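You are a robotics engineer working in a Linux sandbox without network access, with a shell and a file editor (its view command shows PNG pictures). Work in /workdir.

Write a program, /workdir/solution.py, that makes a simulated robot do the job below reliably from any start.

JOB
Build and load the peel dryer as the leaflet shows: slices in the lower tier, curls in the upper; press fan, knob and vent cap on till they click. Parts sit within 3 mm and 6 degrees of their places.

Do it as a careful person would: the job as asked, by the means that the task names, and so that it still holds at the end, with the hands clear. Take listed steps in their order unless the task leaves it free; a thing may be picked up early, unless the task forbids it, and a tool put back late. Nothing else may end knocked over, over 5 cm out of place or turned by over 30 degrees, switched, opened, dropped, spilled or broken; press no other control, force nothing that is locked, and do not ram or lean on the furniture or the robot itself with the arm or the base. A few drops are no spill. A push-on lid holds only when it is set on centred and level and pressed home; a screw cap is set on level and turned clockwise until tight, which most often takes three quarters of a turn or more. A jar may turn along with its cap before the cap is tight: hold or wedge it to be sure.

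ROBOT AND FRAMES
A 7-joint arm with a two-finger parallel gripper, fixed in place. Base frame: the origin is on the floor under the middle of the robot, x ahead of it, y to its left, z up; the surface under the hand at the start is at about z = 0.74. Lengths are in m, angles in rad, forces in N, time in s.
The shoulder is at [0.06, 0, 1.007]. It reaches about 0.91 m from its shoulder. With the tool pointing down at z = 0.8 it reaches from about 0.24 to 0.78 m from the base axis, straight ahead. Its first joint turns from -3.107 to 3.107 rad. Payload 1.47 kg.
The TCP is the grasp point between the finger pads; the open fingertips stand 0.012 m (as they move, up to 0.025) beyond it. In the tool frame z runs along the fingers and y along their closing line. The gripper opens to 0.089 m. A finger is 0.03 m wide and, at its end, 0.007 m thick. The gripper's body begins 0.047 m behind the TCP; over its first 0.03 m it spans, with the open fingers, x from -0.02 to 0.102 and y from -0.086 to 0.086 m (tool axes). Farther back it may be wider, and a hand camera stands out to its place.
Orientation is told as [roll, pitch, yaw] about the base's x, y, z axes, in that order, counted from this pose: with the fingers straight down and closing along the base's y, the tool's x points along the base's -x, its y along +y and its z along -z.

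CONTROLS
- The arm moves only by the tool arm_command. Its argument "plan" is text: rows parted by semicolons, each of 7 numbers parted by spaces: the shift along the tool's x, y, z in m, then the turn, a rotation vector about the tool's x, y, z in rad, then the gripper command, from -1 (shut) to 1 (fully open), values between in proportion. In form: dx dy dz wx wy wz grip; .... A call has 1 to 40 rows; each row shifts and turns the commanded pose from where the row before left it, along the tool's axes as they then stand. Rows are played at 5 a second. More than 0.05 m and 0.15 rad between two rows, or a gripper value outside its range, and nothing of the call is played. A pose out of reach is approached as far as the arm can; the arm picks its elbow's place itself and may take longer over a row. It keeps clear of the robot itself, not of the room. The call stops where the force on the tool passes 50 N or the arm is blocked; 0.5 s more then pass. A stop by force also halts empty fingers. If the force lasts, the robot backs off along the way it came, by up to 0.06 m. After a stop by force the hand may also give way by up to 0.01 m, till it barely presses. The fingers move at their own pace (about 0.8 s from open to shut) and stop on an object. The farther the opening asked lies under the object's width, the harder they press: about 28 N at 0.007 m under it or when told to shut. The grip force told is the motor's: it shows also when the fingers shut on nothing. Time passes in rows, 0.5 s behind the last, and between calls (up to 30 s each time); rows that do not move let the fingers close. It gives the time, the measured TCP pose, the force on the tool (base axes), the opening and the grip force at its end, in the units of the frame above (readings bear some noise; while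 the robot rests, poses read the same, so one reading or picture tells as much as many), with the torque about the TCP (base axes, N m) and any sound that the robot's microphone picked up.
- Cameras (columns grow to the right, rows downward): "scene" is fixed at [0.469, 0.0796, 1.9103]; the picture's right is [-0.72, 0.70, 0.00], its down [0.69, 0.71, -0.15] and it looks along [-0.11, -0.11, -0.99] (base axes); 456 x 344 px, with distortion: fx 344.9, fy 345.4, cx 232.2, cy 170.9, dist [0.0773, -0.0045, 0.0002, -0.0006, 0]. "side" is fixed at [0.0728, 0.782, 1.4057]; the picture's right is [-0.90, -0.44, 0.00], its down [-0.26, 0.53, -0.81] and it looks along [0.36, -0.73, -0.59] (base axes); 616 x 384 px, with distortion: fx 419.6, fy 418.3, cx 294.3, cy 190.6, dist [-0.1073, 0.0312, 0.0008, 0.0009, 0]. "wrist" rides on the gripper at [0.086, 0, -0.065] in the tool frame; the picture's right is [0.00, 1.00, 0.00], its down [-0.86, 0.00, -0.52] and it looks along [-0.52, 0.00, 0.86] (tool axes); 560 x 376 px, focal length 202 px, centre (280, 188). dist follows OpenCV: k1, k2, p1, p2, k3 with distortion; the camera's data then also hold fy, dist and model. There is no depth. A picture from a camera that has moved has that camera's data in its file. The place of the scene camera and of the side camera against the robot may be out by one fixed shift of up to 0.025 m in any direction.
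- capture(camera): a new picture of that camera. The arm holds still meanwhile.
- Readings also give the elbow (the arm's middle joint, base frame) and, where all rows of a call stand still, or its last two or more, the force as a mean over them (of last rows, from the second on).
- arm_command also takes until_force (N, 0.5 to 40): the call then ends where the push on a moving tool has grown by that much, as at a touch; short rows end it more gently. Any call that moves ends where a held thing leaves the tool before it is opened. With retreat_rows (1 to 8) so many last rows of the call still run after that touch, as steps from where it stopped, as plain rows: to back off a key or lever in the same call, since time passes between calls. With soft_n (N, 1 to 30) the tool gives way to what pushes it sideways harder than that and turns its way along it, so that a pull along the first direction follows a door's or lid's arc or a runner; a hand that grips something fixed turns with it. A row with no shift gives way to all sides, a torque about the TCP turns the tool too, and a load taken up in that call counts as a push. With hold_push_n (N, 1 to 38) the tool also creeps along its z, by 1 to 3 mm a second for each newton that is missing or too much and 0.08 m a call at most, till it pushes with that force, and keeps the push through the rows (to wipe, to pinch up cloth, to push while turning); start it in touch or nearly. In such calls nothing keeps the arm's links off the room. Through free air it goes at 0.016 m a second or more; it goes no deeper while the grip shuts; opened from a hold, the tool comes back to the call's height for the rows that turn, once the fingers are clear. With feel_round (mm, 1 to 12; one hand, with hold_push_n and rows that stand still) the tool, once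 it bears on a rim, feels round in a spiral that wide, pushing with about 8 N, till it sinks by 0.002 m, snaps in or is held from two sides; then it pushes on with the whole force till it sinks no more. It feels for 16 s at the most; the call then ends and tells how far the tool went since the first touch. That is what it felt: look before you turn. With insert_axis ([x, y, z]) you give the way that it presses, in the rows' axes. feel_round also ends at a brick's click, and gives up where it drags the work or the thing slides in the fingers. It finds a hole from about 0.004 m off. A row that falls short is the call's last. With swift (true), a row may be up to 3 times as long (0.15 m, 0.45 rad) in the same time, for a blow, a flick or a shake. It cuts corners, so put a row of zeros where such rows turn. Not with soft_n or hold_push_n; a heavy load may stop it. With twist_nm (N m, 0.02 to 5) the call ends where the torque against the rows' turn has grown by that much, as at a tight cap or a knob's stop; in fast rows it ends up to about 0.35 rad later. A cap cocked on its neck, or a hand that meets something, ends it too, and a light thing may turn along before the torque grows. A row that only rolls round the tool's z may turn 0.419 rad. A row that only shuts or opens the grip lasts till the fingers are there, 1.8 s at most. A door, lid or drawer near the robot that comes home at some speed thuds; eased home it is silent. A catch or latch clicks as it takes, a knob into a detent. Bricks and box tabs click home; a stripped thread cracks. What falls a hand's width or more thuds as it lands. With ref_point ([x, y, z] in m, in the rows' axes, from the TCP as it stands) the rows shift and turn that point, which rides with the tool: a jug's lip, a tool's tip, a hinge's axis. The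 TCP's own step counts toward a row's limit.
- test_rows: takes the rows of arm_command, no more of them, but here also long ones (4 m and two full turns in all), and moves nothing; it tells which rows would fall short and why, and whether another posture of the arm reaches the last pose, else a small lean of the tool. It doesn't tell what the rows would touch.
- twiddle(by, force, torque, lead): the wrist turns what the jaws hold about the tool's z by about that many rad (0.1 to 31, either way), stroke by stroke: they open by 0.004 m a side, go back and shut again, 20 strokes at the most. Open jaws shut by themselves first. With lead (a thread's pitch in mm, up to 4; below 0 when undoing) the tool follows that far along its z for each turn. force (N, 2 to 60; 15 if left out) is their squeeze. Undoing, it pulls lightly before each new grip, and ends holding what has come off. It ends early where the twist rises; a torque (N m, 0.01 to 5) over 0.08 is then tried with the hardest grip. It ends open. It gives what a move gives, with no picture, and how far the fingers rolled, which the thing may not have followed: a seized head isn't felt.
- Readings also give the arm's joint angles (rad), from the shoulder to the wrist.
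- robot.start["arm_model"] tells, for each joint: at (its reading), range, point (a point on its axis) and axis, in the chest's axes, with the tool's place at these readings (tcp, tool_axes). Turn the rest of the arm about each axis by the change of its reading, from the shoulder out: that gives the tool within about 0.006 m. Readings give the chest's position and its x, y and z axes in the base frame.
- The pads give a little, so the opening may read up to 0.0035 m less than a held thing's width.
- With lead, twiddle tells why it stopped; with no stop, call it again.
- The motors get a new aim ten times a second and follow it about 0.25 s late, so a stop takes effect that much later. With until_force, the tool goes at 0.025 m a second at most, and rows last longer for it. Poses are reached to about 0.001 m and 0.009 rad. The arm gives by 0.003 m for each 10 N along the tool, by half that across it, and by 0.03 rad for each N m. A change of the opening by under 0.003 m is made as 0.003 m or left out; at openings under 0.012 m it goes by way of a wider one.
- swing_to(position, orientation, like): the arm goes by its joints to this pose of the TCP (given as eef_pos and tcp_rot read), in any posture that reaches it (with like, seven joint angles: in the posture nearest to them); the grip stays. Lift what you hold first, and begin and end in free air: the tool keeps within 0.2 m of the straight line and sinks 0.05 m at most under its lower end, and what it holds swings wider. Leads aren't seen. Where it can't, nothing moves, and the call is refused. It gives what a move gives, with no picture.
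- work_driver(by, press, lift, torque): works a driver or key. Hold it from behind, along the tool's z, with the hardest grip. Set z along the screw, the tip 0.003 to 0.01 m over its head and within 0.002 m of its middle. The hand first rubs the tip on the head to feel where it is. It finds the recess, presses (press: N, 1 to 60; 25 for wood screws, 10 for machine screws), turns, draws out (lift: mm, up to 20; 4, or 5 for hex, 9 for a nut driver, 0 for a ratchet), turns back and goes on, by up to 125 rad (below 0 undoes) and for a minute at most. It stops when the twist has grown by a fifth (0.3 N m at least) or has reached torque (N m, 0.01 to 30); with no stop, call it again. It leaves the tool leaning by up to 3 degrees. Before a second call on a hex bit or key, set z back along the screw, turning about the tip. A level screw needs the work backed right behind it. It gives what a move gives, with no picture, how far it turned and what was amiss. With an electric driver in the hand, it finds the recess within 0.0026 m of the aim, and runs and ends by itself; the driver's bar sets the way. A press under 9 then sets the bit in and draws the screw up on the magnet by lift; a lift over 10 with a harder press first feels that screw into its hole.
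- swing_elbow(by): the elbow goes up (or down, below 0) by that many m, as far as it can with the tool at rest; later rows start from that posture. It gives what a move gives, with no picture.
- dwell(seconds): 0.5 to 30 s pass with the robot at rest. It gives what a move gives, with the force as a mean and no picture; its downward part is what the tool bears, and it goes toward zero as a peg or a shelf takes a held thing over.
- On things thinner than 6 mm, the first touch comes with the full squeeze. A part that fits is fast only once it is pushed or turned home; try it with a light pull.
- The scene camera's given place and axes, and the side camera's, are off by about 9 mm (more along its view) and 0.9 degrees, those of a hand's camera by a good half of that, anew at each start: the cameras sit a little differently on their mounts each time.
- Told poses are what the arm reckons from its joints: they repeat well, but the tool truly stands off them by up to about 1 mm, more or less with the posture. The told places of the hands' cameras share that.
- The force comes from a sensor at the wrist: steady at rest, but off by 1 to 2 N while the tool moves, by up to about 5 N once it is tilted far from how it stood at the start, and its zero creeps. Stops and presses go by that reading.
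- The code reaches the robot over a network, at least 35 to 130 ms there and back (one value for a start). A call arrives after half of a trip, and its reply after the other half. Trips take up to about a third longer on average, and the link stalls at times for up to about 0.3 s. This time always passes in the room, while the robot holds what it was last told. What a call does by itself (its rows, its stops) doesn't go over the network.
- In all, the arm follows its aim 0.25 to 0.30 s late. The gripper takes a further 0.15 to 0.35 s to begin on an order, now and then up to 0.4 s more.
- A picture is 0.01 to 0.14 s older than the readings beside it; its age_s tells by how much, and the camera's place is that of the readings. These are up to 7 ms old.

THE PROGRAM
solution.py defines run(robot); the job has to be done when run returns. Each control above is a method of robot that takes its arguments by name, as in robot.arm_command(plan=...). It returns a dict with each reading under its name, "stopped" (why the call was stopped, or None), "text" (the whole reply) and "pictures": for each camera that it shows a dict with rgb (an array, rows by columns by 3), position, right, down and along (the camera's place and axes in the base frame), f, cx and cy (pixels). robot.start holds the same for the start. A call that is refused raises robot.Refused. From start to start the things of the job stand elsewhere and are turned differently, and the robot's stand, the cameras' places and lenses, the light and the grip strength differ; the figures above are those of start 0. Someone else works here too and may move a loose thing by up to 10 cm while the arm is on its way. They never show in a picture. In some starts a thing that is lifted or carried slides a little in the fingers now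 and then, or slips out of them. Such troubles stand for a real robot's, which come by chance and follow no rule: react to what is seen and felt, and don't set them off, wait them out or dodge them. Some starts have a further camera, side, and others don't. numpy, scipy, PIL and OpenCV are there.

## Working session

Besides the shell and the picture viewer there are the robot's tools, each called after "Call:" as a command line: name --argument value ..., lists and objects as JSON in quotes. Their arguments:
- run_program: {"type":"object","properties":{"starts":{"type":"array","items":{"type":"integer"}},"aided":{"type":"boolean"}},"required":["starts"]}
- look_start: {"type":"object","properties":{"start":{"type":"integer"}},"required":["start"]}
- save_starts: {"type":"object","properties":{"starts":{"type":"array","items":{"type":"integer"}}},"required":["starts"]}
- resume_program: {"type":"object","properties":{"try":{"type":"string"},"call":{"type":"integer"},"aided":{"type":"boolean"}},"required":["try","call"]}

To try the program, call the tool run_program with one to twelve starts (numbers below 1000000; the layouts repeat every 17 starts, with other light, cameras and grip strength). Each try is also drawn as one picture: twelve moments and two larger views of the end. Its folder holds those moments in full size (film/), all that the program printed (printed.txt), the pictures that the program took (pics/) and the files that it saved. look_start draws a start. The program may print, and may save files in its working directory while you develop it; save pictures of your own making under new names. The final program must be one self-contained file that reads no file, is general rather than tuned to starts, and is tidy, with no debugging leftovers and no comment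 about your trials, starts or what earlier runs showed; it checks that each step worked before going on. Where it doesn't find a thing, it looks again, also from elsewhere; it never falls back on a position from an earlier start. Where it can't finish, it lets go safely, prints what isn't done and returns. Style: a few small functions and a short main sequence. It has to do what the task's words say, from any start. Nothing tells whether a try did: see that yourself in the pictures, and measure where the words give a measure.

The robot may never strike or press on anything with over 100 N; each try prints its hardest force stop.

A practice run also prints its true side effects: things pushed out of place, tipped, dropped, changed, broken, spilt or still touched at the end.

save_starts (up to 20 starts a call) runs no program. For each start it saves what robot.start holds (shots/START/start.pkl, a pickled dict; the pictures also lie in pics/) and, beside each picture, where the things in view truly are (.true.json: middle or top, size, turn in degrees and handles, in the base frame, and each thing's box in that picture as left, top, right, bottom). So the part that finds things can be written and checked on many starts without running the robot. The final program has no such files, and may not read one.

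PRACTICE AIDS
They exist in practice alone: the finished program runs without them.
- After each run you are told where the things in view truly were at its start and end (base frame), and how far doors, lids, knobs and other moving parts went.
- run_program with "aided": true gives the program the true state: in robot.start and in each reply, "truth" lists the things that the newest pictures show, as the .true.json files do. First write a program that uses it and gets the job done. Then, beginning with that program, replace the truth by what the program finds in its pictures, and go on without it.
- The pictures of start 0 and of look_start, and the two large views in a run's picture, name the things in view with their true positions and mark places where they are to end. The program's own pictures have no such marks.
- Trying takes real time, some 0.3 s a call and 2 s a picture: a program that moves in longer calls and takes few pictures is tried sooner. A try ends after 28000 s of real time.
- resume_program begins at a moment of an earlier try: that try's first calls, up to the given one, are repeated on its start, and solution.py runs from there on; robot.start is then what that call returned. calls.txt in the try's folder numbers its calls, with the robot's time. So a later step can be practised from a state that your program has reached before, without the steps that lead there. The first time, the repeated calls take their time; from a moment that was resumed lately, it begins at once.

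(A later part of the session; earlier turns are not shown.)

```bash
cd /workdir && ls && wc -l src/*.py
```

```text
arm0.py
bench_at.py
build.sh
cal.pkl
cal0.pkl
cal3.pkl
data.py
debug.py
dev.py
drops.py
ed.py
edge.py
exp_head.py
hunts.py
kin.py
last.sh
lib.py
m1.py
m3.py
m5.py
mkcal.py
montage.py
mv.py
old
pics
prof.py
r5.py
resume.py
runs
shots
show.py
solution.py
src
start0
step.sh
survey.pkl
t.py
t2.py
t3.py
t4.py
t5.py
v
x.py
x0.py
  179 src/a_geo.py
  177 src/b_kinds.py
  194 src/c_vision.py
   32 src/d_world.py
  132 src/e_arm.py
  197 src/f_bench.py
  421 src/g_job.py
 1332 total
```

```bash
cd /workdir && cat src/a_geo.py src/b_kinds.py
```

```text
"""Builds and loads the peel dryer, guided by the hand camera and by touch.

Lengths are in mm. A pose is a 4x4 matrix. The hand's frame has z up along the fingers, y along their closing
line and the camera on its -x side; a part's frame lies at the middle of its underside.
"""
from contextlib import suppress
from copy import copy
from dataclasses import dataclass, field
from functools import cache
from itertools import combinations_with_replacement, islice, product
from math import cos, sin

import cv2
import numpy as np
from numpy import pi, radians
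from numpy.linalg import inv, norm
from scipy.ndimage import maximum_filter1d, minimum_filter1d
from scipy.optimize import least_squares
from scipy.spatial.transform import Rotation

TABLE = 740.0
SHOULDER = np.array([60.0, 0.0])


class Trouble(Exception):
    """A step did not work."""


# ---------------------------------------------------------------- geometry

def pose(x=0.0, y=0.0, z=0.0, roll=0.0, pitch=0.0, yaw=0.0):
    a, b, c, d, e, f = cos(roll), sin(roll), cos(pitch), sin(pitch), cos(yaw), sin(yaw)
    return np.array([[e * c, e * d * b - f * a, e * d * a + f * b, x], [f * c, f * d * b + e * a, f * d * a - e * b, y],
                     [-d, c * b, c * a, z], [0, 0, 0, 1]])


def numbers(T):
    """The six arguments of pose() that give T."""
    return np.r_[T[:3, 3], Rotation.from_matrix(T[:3, :3]).as_euler("xyz")]


def apply(T, points):
    return np.asarray(points, float) @ T[:3, :3].T + T[:3, 3]


def bearing(T):
    return np.arctan2(T[1, 3] - SHOULDER[1], T[0, 3] - SHOULDER[0])


def angle(A, B):
    return np.arccos(np.clip(((A[:3, :3] * B[:3, :3]).sum() - 1) / 2, -1, 1))


def apart(A, B):
    return norm(A[:2, 3] - B[:2, 3])


def distance(A, B):
    return norm(A[:3, 3] - B[:3, 3])


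def twist(A, B):
    """The shift and the rotation vector that lead from A to B, in A's axes."""
    change = inv(A) @ B
    return np.r_[change[:3, 3], Rotation.from_matrix(change[:3, :3]).as_rotvec()]


def between(A, B, pace):
    """Poses on the straight way from A to B, at most pace mm apart, without A."""
    change, poses = twist(A, B), []
    count = int(max(distance(A, B) / pace, angle(A, B) / min(0.05, pace / 80))) + 1
    for k in range(1, count + 1):
        T = pose(*change[:3] * k / count)
        T[:3, :3] = Rotation.from_rotvec(change[3:] * k / count).as_matrix()
        poses.append(A @ T)
    return poses


def leaning(T, tilts, count):
    """T tilted about its point 10 mm up, by each of the tilts in count directions."""
    return [T @ pose(z=10, roll=tilt * np.cos(a), pitch=tilt * np.sin(a)) @ pose(z=-10)
            for tilt in tilts for a in np.arange(count) * 2 * pi / count]


def levelled(T):
    return pose(*apply(T, [0, 0, 10]), yaw=numbers(T)[5]) @ pose(z=-10)


def cheapest(options, extra):
    """Of (cost, choice) pairs, the one that is cheapest with the extra cost added."""
    best = (np.inf, None)
    for cost, choice in sorted(options, key=lambda option: option[0]):
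        if cost >= best[0]:
            break
        best = min(best, (cost + extra(choice, best[0] - cost), choice), key=lambda option: option[0])
    return best


def line(a, b, count=16):
    """Points along an edge, each followed by the edge's direction."""
    a, b = np.array(a, float), np.array(b, float)
    return np.c_[np.linspace(a, b, count + 2)[1:-1], np.tile((b - a) / norm(b - a), (count, 1))]


def frame(x, y, z):
    corners = [(x, y, z), (-x, y, z), (-x, -y, z), (x, -y, z)]
    return np.vstack([line(a, b, int(np.clip(norm(np.subtract(a, b)) / 4, 7, 24)))
                      for a, b in zip(corners, corners[1:] + corners[:1])])


def circle(radius, z, count=40):
    a = np.arange(count) * 2 * pi / count
    return np.c_[radius * np.cos(a), radius * np.sin(a), z + 0 * a, -np.sin(a), np.cos(a), 0 * a]


def box(x0, x1, y0, y1, z0, z1):
    """A convex solid: eighteen rows of planes that are negative inside."""
    return np.tile(np.c_[np.vstack([np.eye(3), -np.eye(3)]), [-x1, -y1, -z1, x0, y0, z0]], (3, 1))


def drum(radius, z0, z1):
    return np.vstack([np.c_[circle(1, 0, 16)[:, :3], np.full(16, -radius)], [0, 0, 1, -z1], [0, 0, -1, z0]])


def walls(outer, inner, z0, z1):
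    return [box(inner, outer, -outer, outer, z0, z1) @ pose(yaw=k * pi / 2) for k in range(4)]


def moved(solids, T):
    return list(np.reshape(solids, (-1, 18, 4)) @ inv(T))


def nearby(solids, points, margin):
    """The solids that come within the margin of the box round the points."""
    solids, low, high = np.reshape(solids, (-1, 18, 4)), points.min(axis=0), points.max(axis=0)
    gaps = solids @ np.r_[(low + high) / 2, 1] - np.abs(solids[..., :3]) @ (high - low) / 2
    return solids[gaps.max(axis=1) < margin]


def clearance(points, solids, most=30):
    solids = nearby(solids, points, most).astype(np.float32)
    return (solids[..., :3] @ points.T.astype(np.float32) + solids[..., 3:]).max(axis=1).min(initial=most)


def hidden(points, eye, solids):
    """Which points the solids hide from the eye."""
    solids = nearby(solids, np.vstack([points, eye]), 0)
    here, there = solids[..., :3] @ points.T + solids[..., 3:] + 0.4, solids @ np.r_[eye, 1][:, None] + 0.4
    crossing = here / (here - there - 1e-9)
    return (np.where(there < here, crossing, 0).max(axis=1) < np.where(there >= here, crossing, 1).min(axis=1)).any(axis=0)


def fingertip(opening):
    """How far the fingertips stand beyond the grasp point."""
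    return np.sqrt(55 ** 2 - (opening / 2 - 9) ** 2) - 30


def hand_solids(opening):
    """What the fingers hide from the camera."""
    low, half = -fingertip(opening), opening / 2
    finger = [box(-17, 17, half, half + 9, low - 2, 20), box(-17, 17, half, half + 16, low + 5, 45),
              box(-22, 22, half, half + 45, low + 42, 90)]
    return finger + moved(finger, pose(yaw=pi))


def shell(x0, x1, y0, y1, z0, z1, pitch):
    """Points on the faces of a box."""
    axes = [np.linspace(a, b, int((b - a) / pitch) + 2) for a, b in ((x0, x1), (y0, y1), (z0, z1))]
    points = np.array(list(product(*axes)))
    return points[((points == [x0, y0, z0]) | (points == [x1, y1, z1])).any(axis=1)]


@cache
def hand_points(opening):
    """Points on the fingers, the gripper's body and the wrist."""
    low, half = -fingertip(opening), opening / 2
    finger = np.vstack([shell(-15, 15, half, half + 7, low, low + 7, 3.5), shell(-15, 15, half, half + 13.3, low + 7, low + 38, 6),
                        shell(-19, 19, half + 8, half + 42, low + 38, 50, 12)])
    return np.vstack([finger, finger * [1, -1, 1], shell(-102, 20, -86, 86, 47, 77, 22), shell(-55, 55, -55, 55, 77, 280, 50)])
# ---------------------------------------------------------------- the parts

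def green(r, g, b):
    return g > 1.15 * np.maximum(r, b)


def blue(r, g, b):
    return (b > 1.4 * r) & (b > 1.15 * g)


def orange(r, g, b):
    return (b < 0.4 * r) & (g < 0.64 * r)


def amber(r, g, b):
    return (b < 0.6 * r) & (g > 0.62 * r) & (g < 0.88 * r) & (r > 0.6)


def yellow(r, g, b):
    return (b < 0.42 * r) & (g > 0.76 * r)


def grey(r, g, b):
    return np.minimum(np.minimum(r, g), b) > 0.7 * np.maximum(np.maximum(r, g), b)


def white(r, g, b):
    return grey(r, g, b) & (g > 0.6)


def dark(r, g, b):
    return grey(r, g, b) & (g < 0.6)


@dataclass(eq=False)
class Kind:
    """A part's looks and shape.

    rings: show only in its silhouette. fine: edges that show only from near by. outline: the level edge that is searched for.
    patch: points of its colour, of which this share must show it. period: the turn after which it looks the same, 0 if it is round.
    tilt: the least tilt that a fit can tell. upright: the part's own frame, if this is how it looks when it has fallen over.
    favour: what its edges count for against those of a plainer look.
    """
    name: str
    edges: list
    solids: list
    colour: object
    patch: np.ndarray
    rings: list = ()
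    fine: list = ()
    outline: np.ndarray = None
    period: float = 0.0
    count: int = 1
    share: float = 0.8
    tilt: float = 0.14
    upright: np.ndarray = field(default_factory=pose)
    favour: float = 1.0

    def __post_init__(self):
        self.outline = [*self.edges, *self.rings][0] if self.outline is None else self.outline
        self.edges, self.rings, self.fine = (np.vstack([np.zeros((0, 6)), *part]) for part in (self.edges, self.rings, self.fine))
        points = np.vstack([self.edges, self.rings])[:, :3]
        self.radius, self.bounds = norm(points[:, :2], axis=1).max(), np.vstack([points[::3], points[::3] * [1, 1, 0]])
        self.turns = [pose(yaw=yaw) for yaw in np.arange(0, 2 * pi - 0.01, self.period or pi / 12)]

    def fallen(self, upright, edges, patch, **more):
        """How the part looks in another attitude; the edges are given in its own frame."""
        rings, *edges = (np.c_[apply(upright, part[:, :3]), part[:, 3:] @ upright[:3, :3].T] for part in (self.rings, *edges))
        return Kind(f"fallen {self.name}", edges, moved(self.solids, upright), self.colour, patch, [rings], share=self.share, upright=upright, **more)

    def inverted(self, height, edges, patch):
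        return self.fallen(pose(z=height, roll=pi), edges, patch, favour=1.12)

    def lying(self, radius, middle, half, edges, period):
        return self.fallen(pose(-middle, 0, radius, pitch=pi / 2), edges, frame(half / 2, radius / 2, 1.8 * radius),
                           outline=frame(half, radius, radius), period=period)


BASE = Kind("base", [np.vstack([frame(70, 70, 72), frame(64, 64, 72)]), frame(58, 58, 20.6)],
            walls(70, 64, 0, 72) + walls(64, 58, 0, 48) + [box(-70, 70, -118, -70, 0, 26), box(70, 86, -29, 29, 0, 36)],
            grey, frame(67, 67, 72), period=pi / 2)
LEAFLET = Kind("leaflet", [line((0, -210, 5), (0, 210, 5), 80), line((0, -210, 5), (153, -210, 260), 40), line((0, 210, 5), (153, 210, 260), 40)],
               [np.vstack([box(0, 200, -210, 210, 0, 260)[1:], [-0.857, 0, 0.515, -2.6]])], white, line((12, -200, 5), (12, 200, 5), 40), period=pi)
FILTER = Kind("filter", [frame(4, 25, 54), *(line((x, y, 14), (x, y, 54), 6) for x in (4, -4) for y in (25, -25)),
                         *(line((-3.5, y, 0), (3.5, y, 0), 7) for y in (25, -25))],
              [box(-4, 4, -25, 25, 0, 54)], yellow, frame(1.5, 21, 54), period=pi)
KNOB = Kind("knob", [circle(12.5, 17)], [drum(13, 0, 17)], orange, np.vstack([circle(3, 17), circle(8, 17)]),
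            rings=[circle(12.5, 17), circle(13.6, 0.5)])
FAN = Kind("fan", [circle(29.2, 1.5), circle(8.9, 20.7, 20)], [drum(9, 0, 20.7), drum(28, 0, 1.5)], blue, circle(20, 2))
GUARD = Kind("guard", [frame(63, 63, 3), circle(9, 15.5, 20)], [box(-63, 63, -63, 63, 0, 3), drum(9, 3, 15.5)], dark,
             frame(60, 60, 3), fine=[circle(3.15, 2.7, 4) + [x, y, 0, 0, 0, 0] for x, y in product((-49.5, -31.5, -13.5, 13.5, 31.5, 49.5), repeat=2)],
             period=pi / 2, tilt=0.03)
TIER = Kind("tier", [np.vstack([frame(70, 70, 40), frame(64, 64, 40)]), circle(8, 30, 20), frame(70, 70, 6)],
            walls(70, 64, 6, 40) + [box(-64, 64, -64, 64, 0, 7), box(-60, 60, -1.5, 1.5, 7, 15), box(-1.5, 1.5, -60, 60, 7, 15), drum(8, 7, 30)],
            green, frame(67, 67, 40), period=pi / 2, count=2, tilt=0.03)
SLICE = Kind("slice", [circle(22.4, 8.2)], [drum(24.5, 0, 8)], amber, np.vstack([circle(8, 8), circle(16, 8)]),
             rings=[circle(24.3, 8), circle(24.3, 0)], count=4)
CURL = Kind("curl", [circle(14.6, 20.3)], [drum(20, 0, 20.3)], orange, circle(18.5, 16),
            rings=[circle(np.sqrt(20.1 ** 2 - (z - 10.3) ** 2), z) for z in np.linspace(0, 20.6, 5)], count=4, share=0.4, tilt=0.23)
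LID = Kind("lid", [frame(70, 70, 9.5), circle(16, 22), circle(12.4, 22)], [box(-70, 70, -70, 70, 0, 9.5), drum(16, 9, 22)], white,
           circle(14.2, 22), period=pi / 2, tilt=0.03)
CAP = Kind("cap", [], [drum(19, 9, 20), drum(11.5, 0, 9)], green, circle(14.5, 20), rings=[circle(19, 17.8), circle(19, 9)])
LOOSE = [FILTER, KNOB, FAN, GUARD, TIER, SLICE, CURL, LID, CAP]
HOLDER = [box(-10, 10, -34, 34, 0, 14)]


@dataclass
class Grip:
    """How a part is gripped.

    width: across the grip. tips: height of the fingertips on the part. offsets, spins: the shifts and turns of the
    fingers that may be used. soft: whether it is food.
    """
    width: float
    tips: float
    offsets: tuple = (0,)
    spins: tuple = tuple(np.arange(24) * pi / 12)
    soft: bool = False


GRIPS = {FILTER: Grip(8, 45, spins=(pi / 2, -pi / 2)), KNOB: Grip(27, 5), FAN: Grip(18, 12), GUARD: Grip(18, 5), TIER: Grip(16, 17.5),
         SLICE: Grip(49, 1.5, (11, -11), soft=True), CURL: Grip(39.5, 6.5, (7, -7), soft=True), LID: Grip(32, 12), CAP: Grip(38, 11)}
FALLEN = {
    FILTER: {Kind("fallen filter", [frame(27, 25, 8), frame(27, 25, 0)], [box(-27, 27, -25, 25, 0, 8)], yellow, line((20, -18, 8), (20, 18, 8)),
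                  period=2 * pi, tilt=0.06, upright=pose(-27, 0, 4, pitch=pi / 2)): Grip(50, 2, (0, 17, -17), (0, pi))},
    KNOB: {KNOB.inverted(17, [circle(13.3, 0), circle(3.2, 0)], circle(8, 17)): Grip(27, 4),
           KNOB.lying(13.3, 8.5, 8.5, [circle(12.5, 17), circle(13.3, 0)], pi): Grip(27, 4, (0, 6, -6), (0, pi))},
    FAN: {FAN.inverted(20.7, [circle(29.2, 0), circle(3.2, 0, 20)], circle(15, 20.7)): Grip(58, 10)},
    CURL: {CURL.lying(20, 10.3, 10.3, [circle(16, 20.3), circle(16, 0.3)], pi): Grip(39.5, 6, (0, 4, -4), (0, pi), soft=True)},
    CAP: {CAP.inverted(20, [circle(19, 9), circle(11.5, 0)], circle(15.5, 11)): Grip(38, 2),
          CAP.lying(19, 13.5, 4.5, [circle(19, 9), circle(11.5, 0)], 2 * pi): Grip(38, 7, (0, 6, -6), (0, pi))}}
GRIPS.update(pair for forms in FALLEN.values() for pair in forms.items())


@dataclass
class Step:
    """Where a part goes.

    seats: places in the base's frame. entry: how far above its seat the part first meets the dryer.
    fall: how far above its seat it is let go. way: the stages by which it is rocked into its opening.
    top: where it is pressed home. clicks: whether it clicks then.
    """
    kind: Kind
    seats: list
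    entry: float
    fall: float = 0.0
    way: list = ()
    top: tuple = ()
    clicks: bool = False

    def __post_init__(self):
        self.soft, self.forms = GRIPS[self.kind].soft, (self.kind, *FALLEN.get(self.kind, ()))


def quarters(z):
    return [pose(x, y, z) for x in (31, -31) for y in (31, -31)]


def rocked(x, y, stages):
    """Poses that lead a part's corner (x, y) in first, from its shift (dx, dy, dz) and the part's tilt in degrees."""
    return [pose(x + dx, y + dy, dz, -radians(roll), radians(pitch)) @ pose(-x, -y) for dx, dy, dz, roll, pitch in stages]


INTO_POCKET = rocked(4, 25, [(-2, -3, 4, 5, 9), (-2, -3, -1.8, 5, 9), (0.8, -3, -2, 5, 9), (0.8, -3, -3, 5, 0),
                             (0.3, 0, -3, 5, 0), (0.3, 0, -3, 0, 0), (0.2, 0, -4.2, 0, 0)])
INTO_FRAME = rocked(63, 63, [(-3, -3, 5, 4, 4), (-3, -3, -3, 4, 4), (1.3, 1.3, -3, 4, 4), (1.2, 1.2, -3.6, 0, 0), (0, 0, -4.2, 0, 0)])

STEPS = [Step(FILTER, [pose(78.7, 0, 6)], 32, fall=22, way=INTO_POCKET, top=(9.6, 0, 54)),
         Step(KNOB, [pose(38, -97, 27)], 9, top=(0, 0, 17), clicks=True),
         Step(FAN, [pose(z=24.5)], 9.5, top=(0, 0, 21), clicks=True),
         Step(GUARD, [pose(z=48)], 24, way=INTO_FRAME),
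         Step(TIER, [pose(z=66)], 6, way=INTO_FRAME),
         Step(SLICE, quarters(73), 9, fall=8),
         Step(TIER, [pose(z=100)], 6, way=INTO_FRAME),
         Step(CURL, quarters(107), 8, fall=3),
         Step(LID, [pose(z=134)], 6, way=INTO_FRAME),
         Step(CAP, [pose(z=148)], 8, top=(0, 0, 20), clicks=True)]
```

```bash
cd /workdir && cat src/c_vision.py
```

```text
# ---------------------------------------------------------------- seeing

SURE = 0.45
TRUST = 0.75


class Camera:
    """Where the camera sits on the hand, and what white looks like to it."""
    def __init__(self):
        self.mount = pose(-86.35, 0, 64.45, pitch=radians(-31.15)) @ pose(roll=pi, yaw=pi / 2)
        self.white = np.full(3, 0.7, np.float32)


@dataclass(eq=False)
class Thing:
    kind: Kind
    pose: np.ndarray
    score: float = 1.0

    def solids(self):
        return moved(self.kind.solids, self.pose)


def sample(image, uv):
    uv = uv.astype(np.float32)
    return cv2.remap(image, uv[..., 0], uv[..., 1], cv2.INTER_CUBIC, borderMode=cv2.BORDER_REPLICATE)


def grain(image, faint=0.12):
    """Per pixel, the cosine and sine of twice the edge's direction, fading where the edge is faint."""
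    soft = cv2.GaussianBlur(np.log(np.maximum(image, 0) + 0.1), (0, 0), 0.6)
    gx, gy = cv2.Sobel(soft, -1, 1, 0, scale=0.25), cv2.Sobel(soft, -1, 0, 1, scale=0.25)
    xx, xy, yy = (gx * gx).sum(-1), (gx * gy).sum(-1), (gy * gy).sum(-1)
    return np.dstack([yy - xx, -2 * xy]) / (xx + yy + faint ** 2)[..., None]


def doubled(direction):
    angle = 2 * np.arctan2(direction[:, 1], direction[:, 0])
    return np.c_[np.cos(angle), np.sin(angle)]


class View:
    """One picture, with the hand's pose and the solids that may hide things in it."""
    def __init__(self, camera, picture, hand, solids):
        self.camera, self.hand, self.solids = camera, hand, solids
        self.image = picture["rgb"].astype(np.float32) / 255
        self.focal, self.centre = picture["f"], np.array([picture["cx"], picture["cy"]])
        self.light, self.grain = self.image ** 2.2, grain(self.image)

    def behind(self, solids):
        view = copy(self)
        view.solids = self.solids + solids
        return view

    def in_hand(self, solids):
        view = copy(self)
        view.hand, view.solids = np.eye(4), solids
        return view

    def project(self, points):
        seen = apply(inv(self.hand @ self.camera.mount), points)
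        return seen[..., :2] / np.maximum(seen[..., 2:], 1) * self.focal + self.centre

    def inside(self, uv):
        return ((uv > 4) & (uv < np.array(self.image.shape[1::-1]) - 5)).all(axis=-1)

    def colours(self, points):
        return sample(self.image, self.project(points)) / self.camera.white

    def sees(self, points, solids=()):
        eye = (self.hand @ self.camera.mount)[:3, 3]
        return self.inside(self.project(points)) & ~hidden(points, eye, [*self.solids, *solids])

    def tints(self, colour, points):
        """For each of the points that is in sight, whether it has the colour."""
        return colour(*self.colours(points[None])[0].T)[self.sees(points)]

    def trace(self, kind, T):
        """The edge points of a part at T that are in sight, their pixels and their directions."""
        edges = np.vstack([kind.edges, kind.fine]) if distance(T, self.hand) < 270 else kind.edges
        edges = edges[self.sees(apply(T, edges[:, :3]), moved(kind.solids, T))]
        if len(kind.rings):
            hull = kind.rings[cv2.convexHull(self.project(apply(T, kind.rings[:, :3])).astype(np.float32), returnPoints=False)[:, 0], :3]
            way = np.r_[0, np.cumsum(norm(np.diff(hull, axis=0, append=hull[:1]), axis=1))]
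            here, ahead, behind = (np.array([np.interp(np.arange(40) * way[-1] / 40 + shift, way[:-1], c, period=way[-1]) for c in hull.T]).T
                                   for shift in (0, 1.5, -1.5))
            edges = np.vstack([edges, np.c_[here, ahead - behind][self.sees(apply(T, here))]])
        uv = self.project(apply(T, edges[:, :3]))
        along = self.project(apply(T, edges[:, :3] + 0.1 * edges[:, 3:])) - uv
        return edges[:, :3], uv, along / (norm(along, axis=1, keepdims=True) + 1e-9)

    def marks(self, kind, T, window):
        """Edge points of the part, the picture's strongest edge near each, and that edge's normal."""
        points, uv, along = self.trace(kind, T)
        across, steps = along[:, ::-1] * [1, -1], np.arange(-window - 1, window + 1.1, 0.25)
        if not len(uv):
            return points, uv, across
        probe = uv[:, None] + steps[:, None] * across[:, None]
        profile = sum(sample(self.light, probe + k * along[:, None]) for k in (-1, 0, 1)) / 3
        contrast = norm(profile[:, 6:] - profile[:, :-6], axis=-1)
        middle = contrast[:, 1:-1]
        peaks = np.where((middle >= contrast[:, 2:]) & (middle > contrast[:, :-2]), middle, 0)
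        best = (peaks * np.exp(-(steps[4:-4] / window) ** 2)).argmax(axis=1)
        rows = np.arange(len(uv))
        a, b, c = (contrast[rows, best + k] for k in range(3))
        shift = steps[best + 4] + 0.125 * (a - c) / np.minimum(a - 2 * b + c, -1e-6)
        ok = peaks[rows, best] > 0.1 * profile.mean(axis=(1, 2))
        return points[ok], (uv + shift[:, None] * across)[ok], across[ok]

    def search(self, kind, T, span):
        """Likely poses of a part within span of T, in T's plane, the best first."""
        cell = 1.0 if span + kind.radius < 100 else max(2.0, kind.radius / 55)
        size = int(kind.radius / cell) + 2
        axis = np.arange(-int(span / cell) - size, int(span / cell) + size + 1) * cell
        grid = apply(T, np.dstack([*np.meshgrid(axis, axis), np.full((len(axis),) * 2, kind.outline[0, 2])]))
        flat, valid = self.colours(grid), self.inside(self.project(grid))
        layers = [*np.moveaxis(grain(flat) * valid[..., None], -1, 0), kind.colour(*np.moveaxis(flat, -1, 0)) & valid]

        def response(layer, points, weights):
            kernel = np.zeros((2 * size + 1,) * 2, np.float32)
            np.add.at(kernel, tuple(np.rint(points[:, 1::-1] / cell).astype(int).T + size), weights / len(points))
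            return cv2.filter2D(layer.astype(np.float32), -1, kernel, borderType=cv2.BORDER_CONSTANT)

        yaws, scores = np.arange(-kind.period / 2, kind.period / 2 + 1e-6, 2.5 * cell / kind.radius), []
        for yaw in yaws:
            turn = pose(yaw=yaw)
            points, weights = apply(turn, kind.outline[:, :3]), doubled(apply(turn, kind.outline[:, 3:]))
            shape = response(layers[0], points, weights[:, 0]) + response(layers[1], points, weights[:, 1])
            scores.append(shape * np.minimum(0.15 + 2 * response(layers[2], apply(turn, kind.patch[:, :3]), 1), 1))
        best, found = np.max(scores, axis=0), []
        best[np.hypot(*np.meshgrid(axis, axis)) > span] = 0
        while len(found) < kind.count + 2 and best.max() > 0.15:
            row, column = np.unravel_index(best.argmax(), best.shape)
            found.append(T @ pose(axis[column], axis[row], yaw=yaws[np.argmax([s[row, column] for s in scores])]))
            cv2.circle(best, (int(column), int(row)), size, 0, -1)
        return found


def fit(kind, T, views, slack):
    """Settles a part's pose on its edges; slack tells how far each of the six numbers may be out."""
    x, slack = np.zeros(6), np.asarray(slack, float) + 1e-9
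    for window in (4, 3, 2.5, 2, 1.5, 1.5):
        marks = [view.marks(kind, T @ pose(*x), window) for view in views]

        def misses(x):
            at = T @ pose(*x)
            return np.concatenate([((view.project(apply(at, points)) - uv) * across).sum(axis=1)
                                   for view, (points, uv, across) in zip(views, marks)])

        miss, step = misses(x), np.zeros(6)
        J = np.array([misses(x + d) - miss for d in np.eye(6) * 1e-4]).T / 1e-4
        for _ in range(4):
            weighted = J.T / (1 + ((miss + J @ step) * 4 / window) ** 2)
            step = -np.linalg.solve(weighted @ J + np.diag(slack ** -2), weighted @ miss + x * slack ** -2)
        x = x + step
    return T @ pose(*x)


def support(kind, T, views):
    """How well the pictures bear out a part at T, from 0 to 1."""
    votes = []
    for view in views:
        _, uv, along = view.trace(kind, T)
        if len(uv):
            votes.extend((sample(view.grain, uv[None])[0] * doubled(along)).sum(axis=1))
    return np.sum(votes) / (len(votes) + 0.1 * len(kind.outline))


def likeness(kind, T, views, trust=0.0):
    """The support of the part's edges, scaled down as far as trust where its colour is missing."""
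    tints = np.concatenate([view.tints(kind.colour, apply(T, kind.patch[:, :3])) for view in views])
    return kind.favour * support(kind, T, views) * min(1.0, trust + tints.sum() / (kind.share * max(len(tints), 1)))


def settle(kind, T, views, heights=(0,), trust=0.0, tilts=(0.4,)):
    """The best fit near T: level, tried from several heights along the line of sight, or else plainly tilted."""
    def fitted(start, tilt):
        return fit(kind, start, views, [6, 6, 6 if len(views) > 1 else 1, tilt, tilt, 0.1 * bool(kind.period)])

    ray = (views[0].hand @ views[0].camera.mount - T)[:3, 3]
    fits = [fitted(pose(*ray * height / ray[2]) @ levelled(T), 0.002) for height in heights]
    starts = [T] + leaning(levelled(T), () if kind.period else tilts, 6)
    fits += [F for F in (fitted(start, kind.tilt * len(tilts)) for start in starts) if 0.6 < F[2, 2] < np.cos(kind.tilt)]
    things = [Thing(kind, F, likeness(kind, F, views, trust)) for F in fits]
    return max(things, key=lambda thing: thing.score - 0.03 * (thing.pose[2, 2] < np.cos(kind.tilt)))


def distinct(things):
    """The things that are seen well enough; of those that claim the same place, the best seen."""
    kept = []
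    for thing in sorted(things, key=lambda thing: -thing.score):
        if thing.score > SURE and all(apart(thing.pose, other.pose) > min(thing.kind.radius, other.kind.radius) for other in kept):
            kept.append(thing)
    return kept
```

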